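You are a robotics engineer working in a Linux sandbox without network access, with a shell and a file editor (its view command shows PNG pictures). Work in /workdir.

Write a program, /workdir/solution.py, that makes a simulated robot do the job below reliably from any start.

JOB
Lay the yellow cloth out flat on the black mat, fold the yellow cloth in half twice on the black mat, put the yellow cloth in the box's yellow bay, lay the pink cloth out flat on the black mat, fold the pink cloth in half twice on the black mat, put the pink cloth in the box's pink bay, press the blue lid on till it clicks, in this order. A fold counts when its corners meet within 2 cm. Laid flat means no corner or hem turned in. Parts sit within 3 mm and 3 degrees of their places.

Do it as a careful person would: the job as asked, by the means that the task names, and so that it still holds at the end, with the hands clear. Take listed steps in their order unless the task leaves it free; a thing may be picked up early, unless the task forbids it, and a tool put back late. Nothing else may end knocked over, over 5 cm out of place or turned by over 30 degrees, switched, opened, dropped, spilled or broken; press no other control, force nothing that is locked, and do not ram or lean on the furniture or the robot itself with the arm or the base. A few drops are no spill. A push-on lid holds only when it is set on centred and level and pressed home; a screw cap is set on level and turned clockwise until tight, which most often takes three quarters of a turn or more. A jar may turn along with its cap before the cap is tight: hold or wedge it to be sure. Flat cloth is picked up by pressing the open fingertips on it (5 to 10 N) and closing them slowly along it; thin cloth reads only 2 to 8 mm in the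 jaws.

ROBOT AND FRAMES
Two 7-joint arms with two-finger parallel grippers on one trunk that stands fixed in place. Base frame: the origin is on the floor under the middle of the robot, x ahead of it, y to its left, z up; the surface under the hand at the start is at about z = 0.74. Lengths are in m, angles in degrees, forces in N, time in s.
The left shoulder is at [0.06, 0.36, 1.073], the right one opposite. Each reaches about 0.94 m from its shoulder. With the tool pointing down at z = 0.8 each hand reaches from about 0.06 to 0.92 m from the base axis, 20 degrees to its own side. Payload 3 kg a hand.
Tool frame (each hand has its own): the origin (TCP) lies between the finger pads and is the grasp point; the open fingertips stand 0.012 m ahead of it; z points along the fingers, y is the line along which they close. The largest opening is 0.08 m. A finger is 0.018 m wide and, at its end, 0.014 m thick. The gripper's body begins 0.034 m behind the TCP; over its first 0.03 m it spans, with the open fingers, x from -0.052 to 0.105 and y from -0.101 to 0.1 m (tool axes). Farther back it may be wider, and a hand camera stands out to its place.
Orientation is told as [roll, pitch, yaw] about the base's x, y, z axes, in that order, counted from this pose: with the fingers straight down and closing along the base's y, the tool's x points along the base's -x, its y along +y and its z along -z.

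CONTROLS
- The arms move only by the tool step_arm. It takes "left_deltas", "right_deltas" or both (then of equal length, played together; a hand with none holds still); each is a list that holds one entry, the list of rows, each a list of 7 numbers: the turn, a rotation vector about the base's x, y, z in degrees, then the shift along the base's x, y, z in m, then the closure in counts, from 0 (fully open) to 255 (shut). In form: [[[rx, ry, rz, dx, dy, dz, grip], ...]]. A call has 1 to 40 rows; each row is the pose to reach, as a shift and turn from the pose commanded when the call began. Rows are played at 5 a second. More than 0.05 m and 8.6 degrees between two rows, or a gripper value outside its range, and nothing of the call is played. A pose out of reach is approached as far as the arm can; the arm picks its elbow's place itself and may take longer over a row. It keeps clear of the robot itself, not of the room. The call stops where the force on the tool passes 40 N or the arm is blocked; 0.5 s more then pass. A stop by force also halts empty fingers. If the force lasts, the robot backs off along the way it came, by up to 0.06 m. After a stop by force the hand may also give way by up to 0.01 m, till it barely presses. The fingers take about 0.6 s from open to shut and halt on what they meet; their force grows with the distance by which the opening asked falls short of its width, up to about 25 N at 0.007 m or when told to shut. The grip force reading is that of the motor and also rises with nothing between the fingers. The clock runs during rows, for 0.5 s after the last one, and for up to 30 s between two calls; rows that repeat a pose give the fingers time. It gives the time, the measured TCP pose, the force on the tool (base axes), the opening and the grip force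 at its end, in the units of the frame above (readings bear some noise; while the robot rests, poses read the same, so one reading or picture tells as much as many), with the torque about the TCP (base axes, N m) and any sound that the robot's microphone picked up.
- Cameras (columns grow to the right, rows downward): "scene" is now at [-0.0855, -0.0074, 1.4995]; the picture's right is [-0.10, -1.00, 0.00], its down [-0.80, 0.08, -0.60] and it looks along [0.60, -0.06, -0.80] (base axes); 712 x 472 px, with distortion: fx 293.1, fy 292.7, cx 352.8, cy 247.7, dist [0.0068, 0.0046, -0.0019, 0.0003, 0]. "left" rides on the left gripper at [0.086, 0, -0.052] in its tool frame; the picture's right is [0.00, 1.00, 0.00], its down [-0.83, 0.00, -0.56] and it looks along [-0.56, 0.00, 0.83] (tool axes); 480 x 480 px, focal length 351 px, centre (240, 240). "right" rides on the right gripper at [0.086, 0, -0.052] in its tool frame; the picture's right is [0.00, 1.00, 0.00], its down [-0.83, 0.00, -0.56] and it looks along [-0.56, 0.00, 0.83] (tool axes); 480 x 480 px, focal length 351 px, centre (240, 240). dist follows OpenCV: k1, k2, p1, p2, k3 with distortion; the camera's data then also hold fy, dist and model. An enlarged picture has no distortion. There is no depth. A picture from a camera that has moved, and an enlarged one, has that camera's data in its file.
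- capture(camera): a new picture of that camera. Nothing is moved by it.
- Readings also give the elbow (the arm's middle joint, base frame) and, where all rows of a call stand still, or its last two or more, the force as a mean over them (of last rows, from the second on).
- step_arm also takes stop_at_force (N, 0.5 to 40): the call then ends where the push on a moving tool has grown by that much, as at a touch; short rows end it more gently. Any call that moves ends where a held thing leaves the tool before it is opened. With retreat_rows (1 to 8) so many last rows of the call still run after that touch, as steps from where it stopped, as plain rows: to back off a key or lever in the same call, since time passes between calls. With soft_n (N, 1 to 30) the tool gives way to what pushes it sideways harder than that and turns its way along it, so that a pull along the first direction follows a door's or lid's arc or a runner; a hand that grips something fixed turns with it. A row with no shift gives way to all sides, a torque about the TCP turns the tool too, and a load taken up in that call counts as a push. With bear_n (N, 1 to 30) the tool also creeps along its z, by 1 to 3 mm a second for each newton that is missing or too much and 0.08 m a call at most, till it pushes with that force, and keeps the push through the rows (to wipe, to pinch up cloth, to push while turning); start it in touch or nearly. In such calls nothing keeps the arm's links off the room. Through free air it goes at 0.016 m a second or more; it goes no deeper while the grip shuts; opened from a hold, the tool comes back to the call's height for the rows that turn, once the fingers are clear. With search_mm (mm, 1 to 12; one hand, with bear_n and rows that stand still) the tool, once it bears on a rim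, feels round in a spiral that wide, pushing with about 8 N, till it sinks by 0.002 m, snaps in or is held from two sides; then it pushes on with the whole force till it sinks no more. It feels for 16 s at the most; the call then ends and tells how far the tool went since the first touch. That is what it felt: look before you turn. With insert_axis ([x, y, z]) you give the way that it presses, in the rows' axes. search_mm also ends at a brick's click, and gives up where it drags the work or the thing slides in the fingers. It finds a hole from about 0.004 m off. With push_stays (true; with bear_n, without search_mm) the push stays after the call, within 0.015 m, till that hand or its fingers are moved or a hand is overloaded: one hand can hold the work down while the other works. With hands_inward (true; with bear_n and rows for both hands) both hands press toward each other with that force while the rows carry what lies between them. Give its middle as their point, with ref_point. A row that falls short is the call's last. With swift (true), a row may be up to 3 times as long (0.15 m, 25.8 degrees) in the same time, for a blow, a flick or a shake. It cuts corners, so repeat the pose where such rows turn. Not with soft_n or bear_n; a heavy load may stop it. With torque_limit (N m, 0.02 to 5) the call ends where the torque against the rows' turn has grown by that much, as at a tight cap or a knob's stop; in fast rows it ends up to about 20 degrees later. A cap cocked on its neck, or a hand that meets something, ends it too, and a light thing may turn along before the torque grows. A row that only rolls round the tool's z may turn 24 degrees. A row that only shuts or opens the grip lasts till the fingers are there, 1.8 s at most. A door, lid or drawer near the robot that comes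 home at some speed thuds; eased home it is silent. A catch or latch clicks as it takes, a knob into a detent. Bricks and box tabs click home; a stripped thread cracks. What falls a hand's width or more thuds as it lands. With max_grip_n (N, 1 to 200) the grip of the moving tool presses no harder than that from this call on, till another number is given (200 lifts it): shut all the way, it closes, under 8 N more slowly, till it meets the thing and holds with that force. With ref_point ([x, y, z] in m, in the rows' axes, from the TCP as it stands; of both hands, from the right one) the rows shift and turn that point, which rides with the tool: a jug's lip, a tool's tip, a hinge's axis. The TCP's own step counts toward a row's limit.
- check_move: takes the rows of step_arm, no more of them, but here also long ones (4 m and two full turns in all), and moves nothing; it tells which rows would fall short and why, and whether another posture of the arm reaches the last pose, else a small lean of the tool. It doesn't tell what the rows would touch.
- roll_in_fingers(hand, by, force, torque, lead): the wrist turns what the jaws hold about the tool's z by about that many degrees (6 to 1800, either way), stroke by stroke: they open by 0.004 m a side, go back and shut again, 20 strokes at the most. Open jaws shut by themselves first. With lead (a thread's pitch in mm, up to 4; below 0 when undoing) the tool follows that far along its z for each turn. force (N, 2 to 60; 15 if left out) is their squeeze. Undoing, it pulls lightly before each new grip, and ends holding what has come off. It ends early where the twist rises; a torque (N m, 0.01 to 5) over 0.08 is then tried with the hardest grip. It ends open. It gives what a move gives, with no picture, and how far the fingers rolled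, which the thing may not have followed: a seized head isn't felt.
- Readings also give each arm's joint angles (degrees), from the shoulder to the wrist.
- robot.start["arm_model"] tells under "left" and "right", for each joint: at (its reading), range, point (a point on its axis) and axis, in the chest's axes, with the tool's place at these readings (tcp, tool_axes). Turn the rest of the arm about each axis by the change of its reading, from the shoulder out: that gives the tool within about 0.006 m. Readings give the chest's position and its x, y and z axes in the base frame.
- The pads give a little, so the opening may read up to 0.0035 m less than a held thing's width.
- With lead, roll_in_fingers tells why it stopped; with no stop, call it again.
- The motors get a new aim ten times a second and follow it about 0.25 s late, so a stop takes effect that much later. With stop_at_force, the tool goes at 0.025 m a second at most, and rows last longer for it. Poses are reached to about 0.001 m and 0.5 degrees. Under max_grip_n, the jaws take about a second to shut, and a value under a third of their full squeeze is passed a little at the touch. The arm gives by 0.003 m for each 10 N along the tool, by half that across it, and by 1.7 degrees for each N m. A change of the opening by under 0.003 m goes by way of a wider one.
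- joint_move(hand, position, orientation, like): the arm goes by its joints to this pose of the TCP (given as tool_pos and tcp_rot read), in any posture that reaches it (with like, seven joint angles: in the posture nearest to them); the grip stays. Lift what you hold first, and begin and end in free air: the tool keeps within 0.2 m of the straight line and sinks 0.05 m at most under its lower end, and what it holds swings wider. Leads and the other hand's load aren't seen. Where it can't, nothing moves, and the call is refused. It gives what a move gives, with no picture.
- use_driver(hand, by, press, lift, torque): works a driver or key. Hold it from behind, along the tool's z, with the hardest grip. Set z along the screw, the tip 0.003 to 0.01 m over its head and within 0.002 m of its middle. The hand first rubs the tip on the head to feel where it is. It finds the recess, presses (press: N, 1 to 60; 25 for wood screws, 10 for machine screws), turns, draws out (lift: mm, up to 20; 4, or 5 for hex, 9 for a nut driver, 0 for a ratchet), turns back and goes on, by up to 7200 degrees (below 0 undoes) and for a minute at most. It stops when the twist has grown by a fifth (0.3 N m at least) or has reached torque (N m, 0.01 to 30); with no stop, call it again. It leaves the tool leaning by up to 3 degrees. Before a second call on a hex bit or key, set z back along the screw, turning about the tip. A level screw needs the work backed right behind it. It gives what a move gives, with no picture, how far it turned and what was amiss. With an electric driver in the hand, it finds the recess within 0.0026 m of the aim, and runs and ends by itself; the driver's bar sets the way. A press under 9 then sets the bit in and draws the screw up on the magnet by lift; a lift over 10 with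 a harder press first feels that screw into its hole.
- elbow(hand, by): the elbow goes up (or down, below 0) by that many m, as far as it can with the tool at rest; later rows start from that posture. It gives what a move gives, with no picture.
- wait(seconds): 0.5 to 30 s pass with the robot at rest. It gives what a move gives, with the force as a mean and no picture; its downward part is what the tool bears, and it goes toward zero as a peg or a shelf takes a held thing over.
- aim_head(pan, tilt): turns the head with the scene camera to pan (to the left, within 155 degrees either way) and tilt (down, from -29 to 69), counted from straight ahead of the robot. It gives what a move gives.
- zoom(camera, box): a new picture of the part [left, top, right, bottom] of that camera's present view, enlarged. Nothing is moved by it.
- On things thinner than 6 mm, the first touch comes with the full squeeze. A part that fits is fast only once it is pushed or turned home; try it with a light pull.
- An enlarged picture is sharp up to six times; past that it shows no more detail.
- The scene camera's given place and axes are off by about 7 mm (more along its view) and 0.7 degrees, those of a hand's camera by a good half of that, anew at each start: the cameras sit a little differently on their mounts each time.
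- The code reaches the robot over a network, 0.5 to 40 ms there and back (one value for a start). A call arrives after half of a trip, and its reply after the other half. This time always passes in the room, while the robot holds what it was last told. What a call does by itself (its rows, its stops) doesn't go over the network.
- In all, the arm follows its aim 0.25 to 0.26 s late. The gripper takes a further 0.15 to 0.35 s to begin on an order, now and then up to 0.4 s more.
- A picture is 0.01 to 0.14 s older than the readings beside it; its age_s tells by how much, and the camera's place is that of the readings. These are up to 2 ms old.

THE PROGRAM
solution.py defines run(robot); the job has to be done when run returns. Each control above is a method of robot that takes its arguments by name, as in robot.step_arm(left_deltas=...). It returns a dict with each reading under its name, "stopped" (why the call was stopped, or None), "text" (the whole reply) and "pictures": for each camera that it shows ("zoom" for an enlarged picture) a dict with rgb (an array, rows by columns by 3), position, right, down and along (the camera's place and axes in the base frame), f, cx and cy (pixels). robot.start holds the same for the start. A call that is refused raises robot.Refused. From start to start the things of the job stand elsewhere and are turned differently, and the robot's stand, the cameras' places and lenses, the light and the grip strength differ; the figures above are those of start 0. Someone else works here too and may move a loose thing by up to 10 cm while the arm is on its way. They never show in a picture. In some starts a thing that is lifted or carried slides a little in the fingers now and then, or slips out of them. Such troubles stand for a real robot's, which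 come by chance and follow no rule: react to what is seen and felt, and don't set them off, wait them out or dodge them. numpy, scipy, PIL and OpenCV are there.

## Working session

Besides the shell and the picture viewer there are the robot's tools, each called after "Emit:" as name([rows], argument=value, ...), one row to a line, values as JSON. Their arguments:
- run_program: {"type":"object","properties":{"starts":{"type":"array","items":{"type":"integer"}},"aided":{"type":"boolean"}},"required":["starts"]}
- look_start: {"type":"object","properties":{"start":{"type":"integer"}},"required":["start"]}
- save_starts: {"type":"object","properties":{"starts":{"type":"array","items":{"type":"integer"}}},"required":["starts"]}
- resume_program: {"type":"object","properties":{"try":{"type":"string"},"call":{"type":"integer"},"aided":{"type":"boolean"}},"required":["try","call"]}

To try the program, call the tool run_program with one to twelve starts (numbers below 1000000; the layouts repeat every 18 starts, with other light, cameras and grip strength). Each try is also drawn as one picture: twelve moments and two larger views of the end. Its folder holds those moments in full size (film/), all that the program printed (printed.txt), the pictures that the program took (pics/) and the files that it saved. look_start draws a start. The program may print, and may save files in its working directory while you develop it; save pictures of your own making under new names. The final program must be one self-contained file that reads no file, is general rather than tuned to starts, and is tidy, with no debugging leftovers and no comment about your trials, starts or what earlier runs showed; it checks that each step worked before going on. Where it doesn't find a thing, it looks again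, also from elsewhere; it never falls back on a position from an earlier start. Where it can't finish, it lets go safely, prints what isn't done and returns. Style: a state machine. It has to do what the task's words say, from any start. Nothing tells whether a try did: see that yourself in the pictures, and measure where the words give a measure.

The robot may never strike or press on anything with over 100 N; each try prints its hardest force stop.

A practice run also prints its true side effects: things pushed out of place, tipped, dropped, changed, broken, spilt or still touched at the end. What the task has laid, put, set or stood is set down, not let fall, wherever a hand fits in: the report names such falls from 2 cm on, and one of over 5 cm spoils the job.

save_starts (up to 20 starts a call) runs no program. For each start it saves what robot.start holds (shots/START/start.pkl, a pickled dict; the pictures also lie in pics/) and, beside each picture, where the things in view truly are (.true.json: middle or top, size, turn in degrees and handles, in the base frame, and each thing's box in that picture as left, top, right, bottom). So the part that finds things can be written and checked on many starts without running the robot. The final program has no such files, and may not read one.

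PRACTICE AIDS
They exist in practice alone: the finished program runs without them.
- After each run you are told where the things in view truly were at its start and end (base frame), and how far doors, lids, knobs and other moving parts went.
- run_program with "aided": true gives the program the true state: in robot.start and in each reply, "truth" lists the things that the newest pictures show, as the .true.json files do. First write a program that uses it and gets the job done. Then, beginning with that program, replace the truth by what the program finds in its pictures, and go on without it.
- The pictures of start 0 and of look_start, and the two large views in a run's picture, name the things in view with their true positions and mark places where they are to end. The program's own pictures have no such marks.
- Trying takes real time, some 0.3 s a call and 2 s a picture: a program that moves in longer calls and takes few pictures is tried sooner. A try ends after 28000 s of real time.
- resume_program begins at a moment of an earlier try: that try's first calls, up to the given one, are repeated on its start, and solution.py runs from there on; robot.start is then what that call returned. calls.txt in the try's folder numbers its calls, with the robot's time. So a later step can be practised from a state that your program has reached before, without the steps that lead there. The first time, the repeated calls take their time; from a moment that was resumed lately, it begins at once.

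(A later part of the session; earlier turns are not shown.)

View /workdir/dev/m2.png

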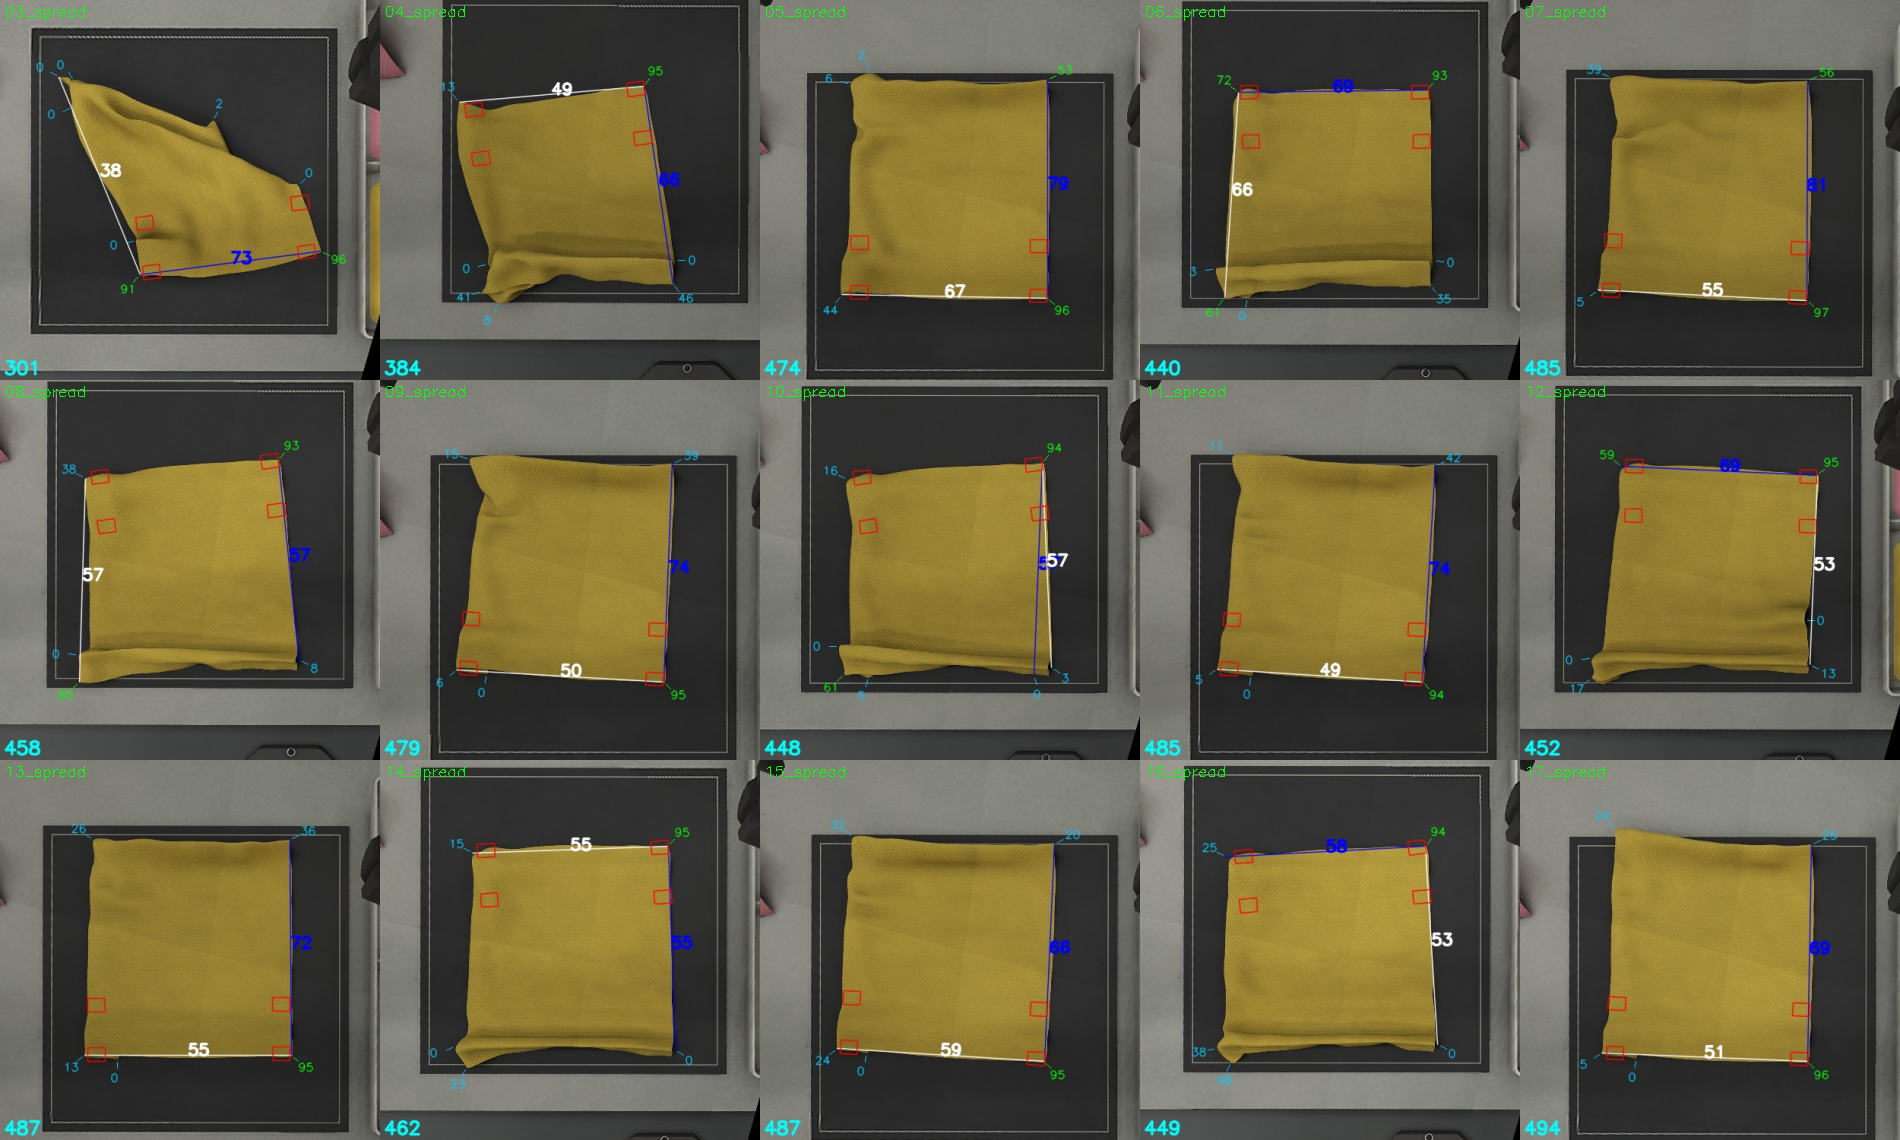

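View /workdir/dev/m.png

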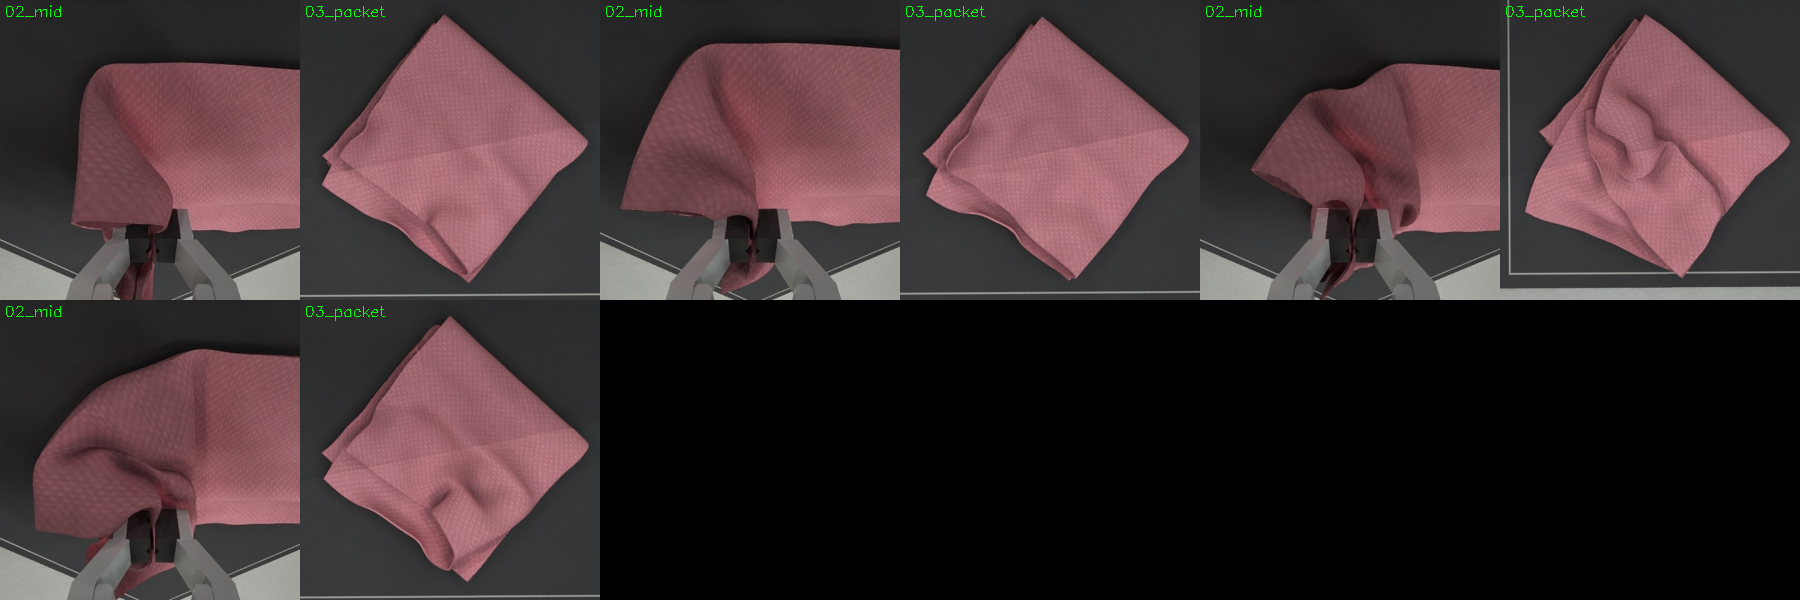

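```bash
cd /workdir/runs; for n in 124 126; do grep -A4 "^def run(robot)" ${n}_start1/solution.py | grep variant | cut -c1-300; done; grep -h VARIANT 12[4-7]*/printed.txt;  grep -h "^VAR" 088*/solution.py; grep -o "lever -\?[0-9]*\|scooped.*" 088*/printed.txt | tr '\n' ' '; python3 - <<'EOF'
import re,glob
# stall statistics
import collections
st=collections.defaultdict(lambda:[0,0])
for f in sorted(glob.glob('/workdir/runs/*/printed.txt')):
    n=int(f.split('/')[-2][:3])
    if n<70 or '141_start102' in f: continue
    seq=[];last=None
    for l in open(f):
        if l.startswith('   area'): seq.append(int(float(l.split()[1])*1e4))
        elif re.match(r'   (spread|drag|slide|pluck|flat|turnover|fetch) ',l): seq.append(l.split()[0][:2])
    if len(seq)>12: print(f.split('/')[-2], ' '.join(map(str,seq)).replace('fl','FLAT\n     '))
EOF
```

```text
    job, w = resume(robot, S1, ["pink"]); v = VAR[variant()]; print(v)
    job, w = resume(robot, S1, ["pink"]); v = VAR[variant()]; print(v)
VARIANT 0
VARIANT 1
VARIANT 2
VARIANT 3
VAR = [[(0.036, 0.007, 3.5), (0.030, 0.007, 3.5), (0.036, 0.004, 2), (0.036, 0.010, 5), (0.030, 0.005, 2), (0.033, 0.007, 3.5)]]
lever -33 scooped 0.0038 lever -32 scooped 0.0048 lever 1 scooped 0.0101 lever -25 scooped 0.0044 074_start4 244 sp 456 sp 548 sl 649 FLAT
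      319 277 sp 366 sp 594 sl 644 FLAT
     
075_start18 dr 241 sp 191 sp 213 sp 184 dr 183 sp 152 dr 185 sp 168 dr 256 sp 317 sp 482 sl 512 sl 540 sl 571 sp 545 sl 614 614 620 sp 501 sl 504 sp 562 sl 651 651 FLAT
      315 203 dr 248 sp 390 sp 552 sl 649 FLAT
      329 sp 529 sl 651 FLAT
      609 sl 646 FLAT
      314 310 310 312 sp 361 sp 302 sp 382 sp 469 sp
075_start22 dr 291 sp 307 sp 312 sp 273 sp 296 sp 540 sl 641 640 639 sp 538 sl 555 sl 551 sp 485 sl 538 sl 543 sp 486 sl 533 sl 544 sl 567 sp 566 sl 636 636 632 sp 545 sl 539 sp 550 sl 650 FLAT
      325 161 dr 162 sp 243 sp 463 sp 508 sp 459 sp 574 sl 631 sl 639 sl 643 sp 540 sl 649 FLAT
      610 sl 650 FLAT
      314 167 dr 126 dr 251 sp
081_start19 sp 128 pl 138 dr 369 sp 535 sl 655 FLAT
      599 sl 658 FLAT
      322 311 160 dr 177 pl 339 sp 402 sp 579 sl 658 FLAT
      325 301 sp 415 sp 583 sl 664 FLAT
      621 627 sl 670 FLAT
      324 281 sp 377 sp 588 sl 666 FLAT
      325 290 sp 293 sp 294 sp 437 sp 596 sl 667 FLAT
      668 FLAT
      668 FLAT
      328 297 sp 351 sp 590 sl 668 FLAT
      322
081_start25 dr 181 sp 222 sp 272 sp 558 sl 632 sl 639 sl 644 sp 564 sl 661 FLAT
      322 178 dr 150 dr 231 sp 225 sp 220 sp 166 pl 286 sp 184 sp 202 dr 346 sp 347 sp 333 sp 315 sp 323 sp 328 sp 309 sp 328 sp 332 sp 540 sl 553 sl 625 640 641 631 sl 658 648 sp 566 sl 565 sp 583 sl 667 FLAT
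      324 176 dr 218 pl 145 dr 340 sp 295 sp 271 sp 319 sp
119_start100 dr 233 sp 242 pl 236 sp 316 sp 468 sp 465 sp 525 sl 625 617 sl 635 sl 641 FLAT
      318 193 dr 194 dr 156 dr 337 sp 304 sp 486 sp 500 sl 540 sl 575 sl 597 sp 545 sl 637 FLAT
      313 162 dr 271 sp 279 sp 256 sp 219 sp 238 sp 411 sp 529 sl 638 634 FLAT
      313 313 164
119_start101 dr 173 pl 166 dr 222 sp 212 sp 245 sp 362 sp 463 sp 547 sl 646 646 639 sl 646 sl 641 sp 519 sl 492 sp 545 sl 616 sl 640 646 FLAT
      320 322 sp 342 sp 327 sp 492 sl 515 sl 610 sl 648 sp 557 sl 655 654 641 sl 653 sl 654 sp 565 sl 639 sl 655 sl 655 sp 566 sl 651 653 645 sl 658 sl 657 sp 559 sl 648 649 sl 657 sl 657 sp 572 sl 637 sl 655 sl 656 sp 560 sl 644 645 641 sl 656 sl
137_start102 dr 272 sp 425 sp 575 sl 641 FLAT
      314 160 dr 166 pl 225 sp 299 sp 257 sp 500 sl 617 615 618 tu 563 sl 560 sp 552 sl 651 FLAT
      318 313 317 sp 586 sl 646 FLAT
      319 311 311 sp 535 sl 641 FLAT
      315 311 308 309 sp 561 sl 641 FLAT
      314 304 306 sp 570 sl 641 FLAT
      311 157
137_start103 dr 182 pl 210 sp 271 sp 460 sp 553 sl 638 638 637 637 tu 523 sl 519 sp 500 sl 505 sp 579 sl 645 643 FLAT
      313 306 308 312 sp 571 sl 583 sl 614 626 sl 646 FLAT
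      316 312 162 dr 248 sp 276 sp 534 sl 538 sp 572 sl 646 FLAT
      320 160
141_start104 dr 237 sp 273 sp 476 sl 575 sl 577 sp 520 sl 614 622 sl 631 sl 633 sp 591 sl 656 FLAT
      320 317 sp 395 sp 310 sp 547 sl 650 644 sl 646 FLAT
      320 325 327 160
```

```bash
cd /workdir/runs; grep -h "^VAR" 12[4-7]*/solution.py; grep -h "^(" 12[4-7]*/printed.txt; grep -B9 "^scooped" 127*/printed.txt | sed -E 's/L \[.* R \[/R [/' | cut -c1-200; grep -B8 "^scooped" 141_start104/printed.txt | sed -E 's/L \[.* R \[/R [/' | cut -c1-170 | head -40
```

```text
VAR = [(0.034, 0.002, 8, 0.0), (0.034, 0.002, 8, 0.008), (0.030, 0.002, 8, 0.0), (0.030, 0.002, 8, 0.008), (0.034, 0.0016, 14, 0.004), (0.030, 0.0016, 14, 0.004)]
VAR = [(0.034, 0.002, 8, 0.0), (0.034, 0.002, 8, 0.008), (0.030, 0.002, 8, 0.0), (0.030, 0.002, 8, 0.008), (0.034, 0.0016, 14, 0.004), (0.030, 0.0016, 14, 0.004)]
VAR = [(0.034, 0.002, 8, 0.0), (0.034, 0.002, 8, 0.008), (0.030, 0.002, 8, 0.0), (0.030, 0.002, 8, 0.008), (0.034, 0.0016, 14, 0.004), (0.030, 0.0016, 14, 0.004)]
VAR = [(0.034, 0.002, 8, 0.0), (0.034, 0.002, 8, 0.008), (0.030, 0.002, 8, 0.0), (0.030, 0.002, 8, 0.008), (0.034, 0.0016, 14, 0.004), (0.030, 0.0016, 14, 0.004)]
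(0.034, 0.002, 8, 0.0)
(0.034, 0.002, 8, 0.008)
(0.03, 0.002, 8, 0.0)
(0.03, 0.002, 8, 0.008)
   area 0.0319 [0.2581 0.1262] yaw -39 fill 0.979 at [0.539 0.075]
   . t=298.9 r9 R [0.566, -0.05, 1.033] [25, 33, 0] F[1, 0, 0] w0.0358 g0 e[0.23, -0.28, 1.34] {'max_grip_n': 200} 
   . t=300.7 r10 R [0.634, 0.008, 0.823] [2, 0, 50] F[1, 0, -1] w0.0358 g0 e[0.28, -0.2, 1.25] {'swift': True} 
   . t=302.0 r11 R [0.634, 0.008, 0.759] [2, 0, 50] F[0, 0, -1] w0.0358 g0 e[0.3, -0.19, 1.21]  
   . t=303.1 r12 R [0.634, 0.008, 0.755] [2, 0, 50] F[-3, -2, 8] w0.0357 g0 e[0.3, -0.18, 1.21] {'bear_n': 8} 
@ lever -9 z 0.7554 roll 2.2/2.3 off 0.3
   . t=304.8 r16 R [0.626, 0.014, 0.756] [5, 0, 50] F[4, -3, 7] w0.0110 g5 e[0.3, -0.19, 1.22] {'bear_n': 8, 'max_grip_n': 200} 
@ lever -0 z 0.7561 roll 4.6 w 0.011 False
   . t=306.1 r18 R [0.624, 0.015, 0.761] [5, 0, 50] F[-3, -3, 13] w0.0031 g40 e[0.3, -0.18, 1.22] {'bear_n': 4, 'max_grip_n': 18} 
scooped 0.0031
   . t=291.8 r652 R [0.737, -0.055, 0.827] [0, 0, 50] F[0, 0, 0] w0.0376 g0 e[0.32, -0.2, 1.2] j19 {'swift': True} 
   . t=293.1 r653 R [0.735, -0.057, 0.76] [0, 0, 50] F[1, 0, 0] w0.0376 g0 e[0.33, -0.19, 1.16] j19  
   . t=294.2 r655 R [0.735, -0.057, 0.756] [0, 0, 50] F[0, -1, 2] w0.0376 g0 e[0.33, -0.19, 1.16] j19 {'bear_n': 3} 
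   . t=295.3 r656 R [0.731, -0.054, 0.757] [0, 0, 50] F[1, -1, 2] w0.0370 g0 e[0.33, -0.19, 1.16] j19 {'bear_n': 3} 
   . t=296.4 r658 R [0.731, -0.053, 0.756] [3, 0, 49] F[1, -4, 6] w0.0375 g1 e[0.33, -0.2, 1.16] j21 {'bear_n': 6} 
@ lever -33 [ 0.731  -0.0529  0.756   3.2    -0.3    49.4   ]
   . t=298.4 r663 R [0.721, -0.044, 0.756] [4, 0, 49] F[2, -2, 6] w0.0111 g0 e[0.33, -0.19, 1.16] j21 {'bear_n': 6, 'max_grip_n': 200} 
   . t=299.5 r666 R [0.719, -0.043, 0.756] [4, 0, 50] F[-1, -1, 7] w0.0043 g16 e[0.33, -0.2, 1.17] j21 {'bear_n': 6, 'max_grip_n': 18} 
scooped 0.0043
--
   . t=479.5 r1045 R [0.741, -0.064, 0.825] [0, 0, 50] F[0, -1, 0] w0.0373 g0 e[0.33, -0.22, 1.2] j11 {'swift': True} 
   . t=480.8 r1046 R [0.742, -0.063, 0.76] [0, 0, 50] F[0, 0, 0] w0.0373 g0 e[0.34, -0.21, 1.16] j12  
   . t=482.0 r1048 R [0.742, -0.062, 0.756] [0, 0, 50] F[-1, 1, 2] w0.0373 g0 e[0.34, -0.22, 1.15] j12 {'bear_n': 3} 
   . t=483.5 r1051 R [0.732, -0.055, 0.757] [0, 0, 50] F[1, -1, 3] w0.0372 g0 e[0.34, -0.21, 1.17] j11 {'bear_n': 3} 
   . t=484.6 r1053 R [0.732, -0.054, 0.756] [3, 0, 50] F[-4, -1, 8] w0.0371 g0 e[0.34, -0.21, 1.16] j13 {'bear_n': 6} 
@ lever -34 [ 0.7323 -0.0544  0.7561  3.1     0.2    49.7   ]
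   . t=486.8 r1058 R [0.725, -0.048, 0.757] [3, 0, 50] F[0, 0, 3] w0.0112 g1 e[0.34, -0.21, 1.16] j13 {'bear_n': 6, 'max_grip_n': 200} STOP:stopped in row 6 (right hand):
   . t=488.1 r1062 R [0.727, -0.047, 0.76] [4, 0, 50] F[-1, 2, 12] w0.0039 g26 e[0.33, -0.21, 1.17] j13 {'bear_n': 6, 'max_grip_n': 18} 
scooped 0.0039
--
   . t=500.1 r1080 R [0.744, -0.067, 0.821] [0, 1, 50] F[0, 0, 0] w0.0371 g0 e[0.33, -0.22, 1.19] j8 {'swift': True} 
   . t=501.4 r1081 R [0.744, -0.072, 0.756] [0, 0, 50] F[-2, 0, 2] w0.0372 g0 e[0.34, -0.22, 1.16] j8  
   . t=502.5 r1083 R [0.744, -0.072, 0.756] [0, 0, 50] F[0, 0, 3] w0.0372 g0 e[0.34, -0.22, 1.16] j9 {'bear_n': 3} 
   . t=503.6 r1085 R [0.741, -0.068, 0.756] [0, 0, 50] F[0, -1, 4] w0.0368 g0 e[0.34, -0.22, 1.16] j8 {'bear_n': 3} 
   . t=504.7 r1087 R [0.741, -0.068, 0.756] [3, 0, 50] F[-1, -2, 7] w0.0372 g0 e[0.34, -0.22, 1.16] j10 {'bear_n': 6} 
@ lever -28 [ 0.741  -0.0677  0.756   3.2     0.     49.7   ]
   . t=506.7 r1092 R [0.731, -0.06, 0.756] [4, 0, 50] F[3, -2, 6] w0.0113 g1 e[0.34, -0.22, 1.17] j10 {'bear_n': 6, 'max_grip_n': 200} 
   . t=508.2 r1095 R [0.731, -0.06, 0.757] [4, 0, 50] F[2, -4, 9] w0.0040 g28 e[0.34, -0.22, 1.17] j10 {'bear_n': 6, 'max_grip_n': 18} 
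scooped 0.004
--
   . t=519.6 r1111 R [0.767, -0.083, 0.819] [0, 0, 50] F[-1, 0, 0] w0.0366 g0 e[0.34, -0.23, 1.18] j6 {'swift': True} 
   . t=521.7 r1114 R [0.762, -0.082, 0.757] [0, 0, 50] F[1, 0, 0] w0.0366 g0 e[0.35, -0.23, 1.15] j6  
   . t=522.8 r1116 R [0.762, -0.082, 0.756] [0, 0, 50] F[0, -1, 3] w0.0366 g0 e[0.35, -0.23, 1.14] j6 {'bear_n': 3} 
   . t=523.9 r1117 R [0.757, -0.078, 0.756] [0, 0, 50] F[2, -1, 2] w0.0364 g0 e[0.35, -0.23, 1.15] j6 {'bear_n': 3} 
   . t=525.0 r1119 R [0.758, -0.078, 0.756] [3, 0, 50] F[-1, -1, 7] w0.0369 g0 e[0.35, -0.23, 1.14] j8 {'bear_n': 6} 
@ lever -35 [ 0.7576 -0.0779  0.7559  3.1    -0.1    49.8   ]
   . t=527.5 r1125 R [0.747, -0.068, 0.756] [4, 0, 50] F[1, -4, 6] w0.0125 g3 e[0.35, -0.23, 1.15] j8 {'bear_n': 6, 'max_grip_n': 200} 
   . t=529.4 r1129 R [0.747, -0.07, 0.756] [3, 0, 49] F[2, -4, 8] w0.0060 g16 e[0.35, -0.23, 1.15] j8 {'bear_n': 6, 'max_grip_n': 18} 
scooped 0.006
--
```

```bash
cd /workdir/dev; ls; wc -l p*.py; cat mk.sh
```

```text
e30.py
e31.py
e32.py
e33.py
e34.py
e35.py
e36.py
e37.py
e38.py
e39.py
e40.py
e41.py
e42.py
e43.py
e44.py
e45.py
e46.py
e47.py
e48.py
e49.py
e50.py
e51.py
e52.py
e53.py
e54.py
e55.py
e56.py
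e57.py
e58.py
e59.py
e60.py
e61.py
e62.py
e63.py
kk.sh
last.sh
lib.py
lidlog.sh
load.py
log.sh
m.png
m2.png
mk.sh
mont.py
old
p0_dev.py
p1_core.py
p2_cloth.py
p3_box.py
p4_plan.py
p5_hands.py
p6_judge.py
p8_run.py
p9_draw.py
show.sh
t1.py
t10.py
t11.py
t12.py
t13.py
t14.py
t15.py
t16.py
t17.py
t2.py
t3.py
t4.py
t5.py
t6.py
t7.py
t8.py
t9.py
variant.txt
xb.py
xc.py
xg.py
xh.py
xk.py
xs.py
xt.py
    67 p0_dev.py
   490 p1_core.py
   365 p2_cloth.py
   135 p3_box.py
   273 p4_plan.py
   537 p5_hands.py
   102 p6_judge.py
   267 p8_run.py
    29 p9_draw.py
  2265 total
#!/bin/bash
cd /workdir/dev
cat $(ls p[1-7]_*.py) p0_dev.py p9_draw.py > lib.py
if [ -n "$1" ]; then cat lib.py "$@" > ../solution.py; else cat lib.py p8_run.py > ../solution.py; fi
echo '
_run = run
def run(robot):
    try: _run(robot)
    except (Mishap, SystemExit) as e: print("MISHAP", e)
    finally: print("\n" * 2500 + ".")' >> ../solution.py
python3 -m py_compile ../solution.py
```

```bash
cd /workdir/dev; cat p8_run.py
```

```text
# ---------------------------------------------------------------- the job

MOST_TURNOVERS = 3


class Job:
    """The state machine: each state does or checks one step and names the next state."""

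    MOST_PASSES = {"survey": 3, "begin_cloth": 3, "flatten": 70, "fold_once": 10, "check_strip": 20, "fold_again": 12,
                   "check_packet": 20, "check_corners": 30, "stow": 8, "check_bay": 20,
                   "close_box": 16, "check_lid": 4}
    AFTER_MISHAP = {"fold_once": "flatten", "fold_again": "check_strip", "check_corners": "check_packet",
                    "stow": "check_packet"}

    def __init__(self, robot):
        self.robot = robot
        self.worker = Worker(robot)
        self.cloths = ["yellow", "pink"]
        self.closed = False
        self.flaws = set()
        self.turnovers = 0
        self.passes = collections.Counter()
        self.sight = None
        self.packet = None
        self.place = None
        self.record = Record()

    def run(self, state="survey"):
        while state:
            self.passes[state] += 1
            if self.passes[state] > self.MOST_PASSES[state]:
                break
            try:
                trace("STATE", state, self.passes[state], "t", round(self.worker.arms.reply["time_s"]))  # DEV
                state = getattr(self, state)()
            except (Mishap, self.robot.Refused) as trouble:
                print(f"{state}: {trouble}")
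                self.let_go()
                state = self.AFTER_MISHAP.get(state, state)
        self.report()

    def let_go(self):
        """Set down whatever is held and raise the hands."""
        worker, self.sight = self.worker, None
        self.record.mishaps += 1
        try:
            if not self.cloths and worker.holds_lid():
                worker.lay_lid_aside()
            worker.put_down()
            worker.limber_up()
        except (Mishap, self.robot.Refused) as trouble:
            print(f"letting go: {trouble}")

    def report(self):
        undone = sorted(self.flaws) + [f"folding the {colour} cloth and putting it in its bay" for colour in self.cloths]
        undone += [] if self.closed else ["pressing the lid on"]
        print("Not done: " + "; ".join(undone) if undone else "Done: both cloths are folded and boxed, the lid is on.")

    def look(self):
        """Look at the cloth in work, first where it is expected."""
        place, self.place = self.worker.table.mat.centre if self.place is None else self.place, None
        self.sight = self.worker.find_cloth(self.cloths[0], place)
        trace("look", self.sight)  # DEV
        self.worker.limber_up()
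        return self.sight

    def look_for_lid(self):
        hint = None if self.place is None else Rectangle(self.place, self.worker.table.box.yaw, BOX_SIZE)
        self.place = None
        lid = self.worker.find_lid(hint)
        trace("lid", lid)  # DEV
        return lid

    # ---- the states

    def survey(self):
        worker = self.worker
        worker.table = Table(worker.find_mat(), None)
        worker.table.box = worker.find_box()
        trace("state", worker)  # DEV
        return "begin_cloth"

    def begin_cloth(self):
        self.record, self.turnovers = Record(), 0
        self.sight = self.worker.find_cloth(self.cloths[0])
        return "flatten"

    def flatten(self):
        """One move toward a flat cloth on the mat."""
        sight, self.sight = self.sight or self.look(), None
        ear = turned_corner(sight)
        hopeless = ear and self.turnovers == MOST_TURNOVERS and self.record.remedies == ["turn over"]
        if (is_flat(sight) or hopeless) and lies_on(self.worker.table.mat, sight):
            self.flaws |= {f"turning out one corner of the {self.cloths[0]} cloth"} if hopeless else set()
            self.sight, self.record = sight, Record()
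            trace("img", "flat", draw_sight(sight))  # DEV
            return "fold_once"
        self.place = sight.centre
        if not (ear and self.turn_out(ear, sight) or self.smooth(sight)):
            self.lay_anew(sight)
        self.place = None
        return "flatten"

    def turn_out(self, ear, sight):
        """Try the next remedy on a turned corner; False if none is left."""
        worker, table, remedies = self.worker, self.worker.table, self.record.remedies
        while remedies:
            remedy = remedies.pop(0)
            trace("ear", remedy, ear.corner, ear.depth)  # DEV
            trace("img", remedy.replace(" ", ""), sight.views[1].from_above(Grid(ear.corner - ear.out * 0.06, 0.07, 0.0004), MAT_Z + 0.003))  # DEV
            if remedy == "stroke" and (plan := table.plan_stroke(ear)):
                worker.slide(*plan)
                return True
            if remedy == "unfold" and (plan := table.plan_unfold(ear)):
                worker.unfold(*plan, ear.out)
                return True
            if remedy == "turn over" and self.turnovers < MOST_TURNOVERS and (plan := choose_turn_over(table, sight, ear)):
                self.turnovers += 1
                self.record = Record()
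                self.record.remedies.remove("stroke")
                worker.spread(*plan, sight.centre, gentle=True)
                return True
        return False

    def smooth(self, sight):
        """Draw a nearly flat cloth along the mat; False if that promises nothing."""
        slide = self.record.worth_sliding(sight.area) and choose_slide(self.worker.table, sight)
        if slide:
            trace("img", "slide", draw_sight(sight, [Grip(p[:2], p[5]) for poses in slide for p in poses.values()], gap=0.0))  # DEV
            self.record.slides.append(sight.area)
            self.worker.slide(*slide)
        return bool(slide)

    def lay_anew(self, sight):
        """Lift the cloth by the best hold that it offers, and lay it on the mat."""
        worker, table, last = self.worker, self.worker.table, self.record
        record = self.record = Record()
        tried = [] if last.slides else last.tried
        free = table.box.outside(sight.cells).min() > -0.01
        pluck = free and tried and not last.plucked and is_roll(sight) and choose_drag(table, sight, sight.flanks(), tried)
        if spread := free and not pluck and choose_spread(table, sight, tried):
            trace("img", "spread", draw_sight(sight, list(spread[0].grips.values()), edges=list(sight.edges())))  # DEV
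            record.tried = [grip.xy for grip in spread[0].grips.values()]
            worker.spread(*spread, sight.centre, gentle=sight.area > 0.048)
            record.tried = [worker.arms.aim[h][:2] for h in HANDS]
        elif drag := pluck or free and choose_drag(table, sight, sight.tips, tried):
            trace("img", "pluck" if pluck else "drag", draw_sight(sight, [drag[1]], edges=list(sight.edges())))  # DEV
            record.tried, record.plucked = [drag[1].xy], bool(pluck)
            worker.drag(*drag)
            record.tried = [worker.arms.aim[drag[0]][:2]]
        else:
            trace("img", "fetch", draw_sight(sight))  # DEV
            worker.fetch(sight)

    def fold_once(self):
        self.worker.fold_square(self.sight)
        return "check_strip"

    def check_strip(self):
        sight = self.look()
        trace("shape", "strip", sight)  # DEV
        good = is_strip(sight) and lies_on(self.worker.table.mat, sight)
        return "fold_again" if good and self.record.mishaps < 5 else "flatten"

    def fold_again(self):
        self.worker.fold_strip(self.sight)
        self.record = Record()
        return "check_packet"

    def check_packet(self):
        sight = self.look()
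        trace("shape", "packet", sight)  # DEV
        self.place = sight.centre
        good = is_packet(sight) and lies_on(self.worker.table.mat, sight)
        return "check_corners" if good and self.record.mishaps < 4 else "flatten"

    def check_corners(self):
        self.packet = self.worker.look_at_packet(self.cloths[0], self.place, MAT_Z, SECOND_FOLD_YAW + 180)
        self.sight, self.place = None, self.packet.centre
        if self.packet.lag.max() > 0.006 and not self.record.nudged:
            self.record.nudged = True
            self.worker.nudge_corner(self.packet)
            return "check_corners"
        if self.neaten(self.packet, 0.015):
            return "check_corners"
        return "stow" if self.packet.spread < CORNERS_MEET else "flatten"

    def neaten(self, packet, enough):
        """Stroke the corners of a packet closer together; False if they need no more, or got their share."""
        worthwhile = np.linalg.norm(packet.wanted_shift) > 0.008 and packet.spread > enough and self.record.strokes < 3
        if worthwhile:
            self.record.strokes += 1
            self.worker.shift_layers(packet)
        return worthwhile

    def stow(self):
        worker = self.worker
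        worker.table.box = worker.find_box(worker.table.box)
        worker.stow(self.packet, bay_of(worker.table.box, self.cloths[0]))
        self.record = Record()
        return "check_bay"

    def check_bay(self):
        worker, colour = self.worker, self.cloths[0]
        bay = bay_of(worker.table.box, colour)
        self.place = bay.centre
        if not lies_in_bay(worker.look_down(bay.centre, FLOOR_Z, bay.yaw), bay, colour):
            return "flatten"
        packet = worker.look_at_packet(colour, bay.centre, FLOOR_Z, wrap(bay.yaw + 90, 180, 90))
        if self.neaten(packet, 0.012):
            return "check_bay"
        if packet.spread > CORNERS_MEET:
            return "flatten"
        self.cloths.pop(0)
        self.passes.clear()
        self.place = None
        return "begin_cloth" if self.cloths else "close_box"

    def close_box(self):
        worker = self.worker
        lid = self.look_for_lid()
        if lid[2] > PLATE_Z + 0.012:
            worker.take_lid(lid)
            worker.lay_lid_aside()
            self.place = worker.table.mat.centre
            return "close_box"
        worker.table.box = worker.find_box(worker.table.box)
        worker.take_lid(lid)
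        worker.arms.heard = ""
        worker.seat_lid()
        clicked = worker.press_home() or worker.press_on_handle()
        worker.leave_lid()
        self.place = worker.table.box.centre
        return "check_lid" if clicked else "close_box"

    def check_lid(self):
        lid, box = self.look_for_lid(), self.worker.table.box
        trace("lid off", lid[:2] - box.centre, wrap(lid[5] - box.yaw, 180))  # DEV
        if abs(lid[2] - HOME_PLATE_Z) > 0.008 or lid[3:5].any():
            return "close_box"
        self.closed = True
        self.worker.go_to({})
        return None


class Record:
    """What has been tried on the cloth since its last step forward."""

    def __init__(self):
        self.tried = []
        self.slides = []
        self.remedies = ["stroke", "unfold", "unfold", "turn over"]
        self.plucked = False
        self.nudged = False
        self.strokes = 0
        self.mishaps = 0

    def worth_sliding(self, area):
        """Whether the cloth is open enough for a slide, and the slides so far have helped."""
        gaining = not self.slides or (len(self.slides) < 3 and area > min(self.slides[-1] + 0.001, 0.061))
        return area > 0.047 and gaining


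def run(robot):
    Job(robot).run()
```

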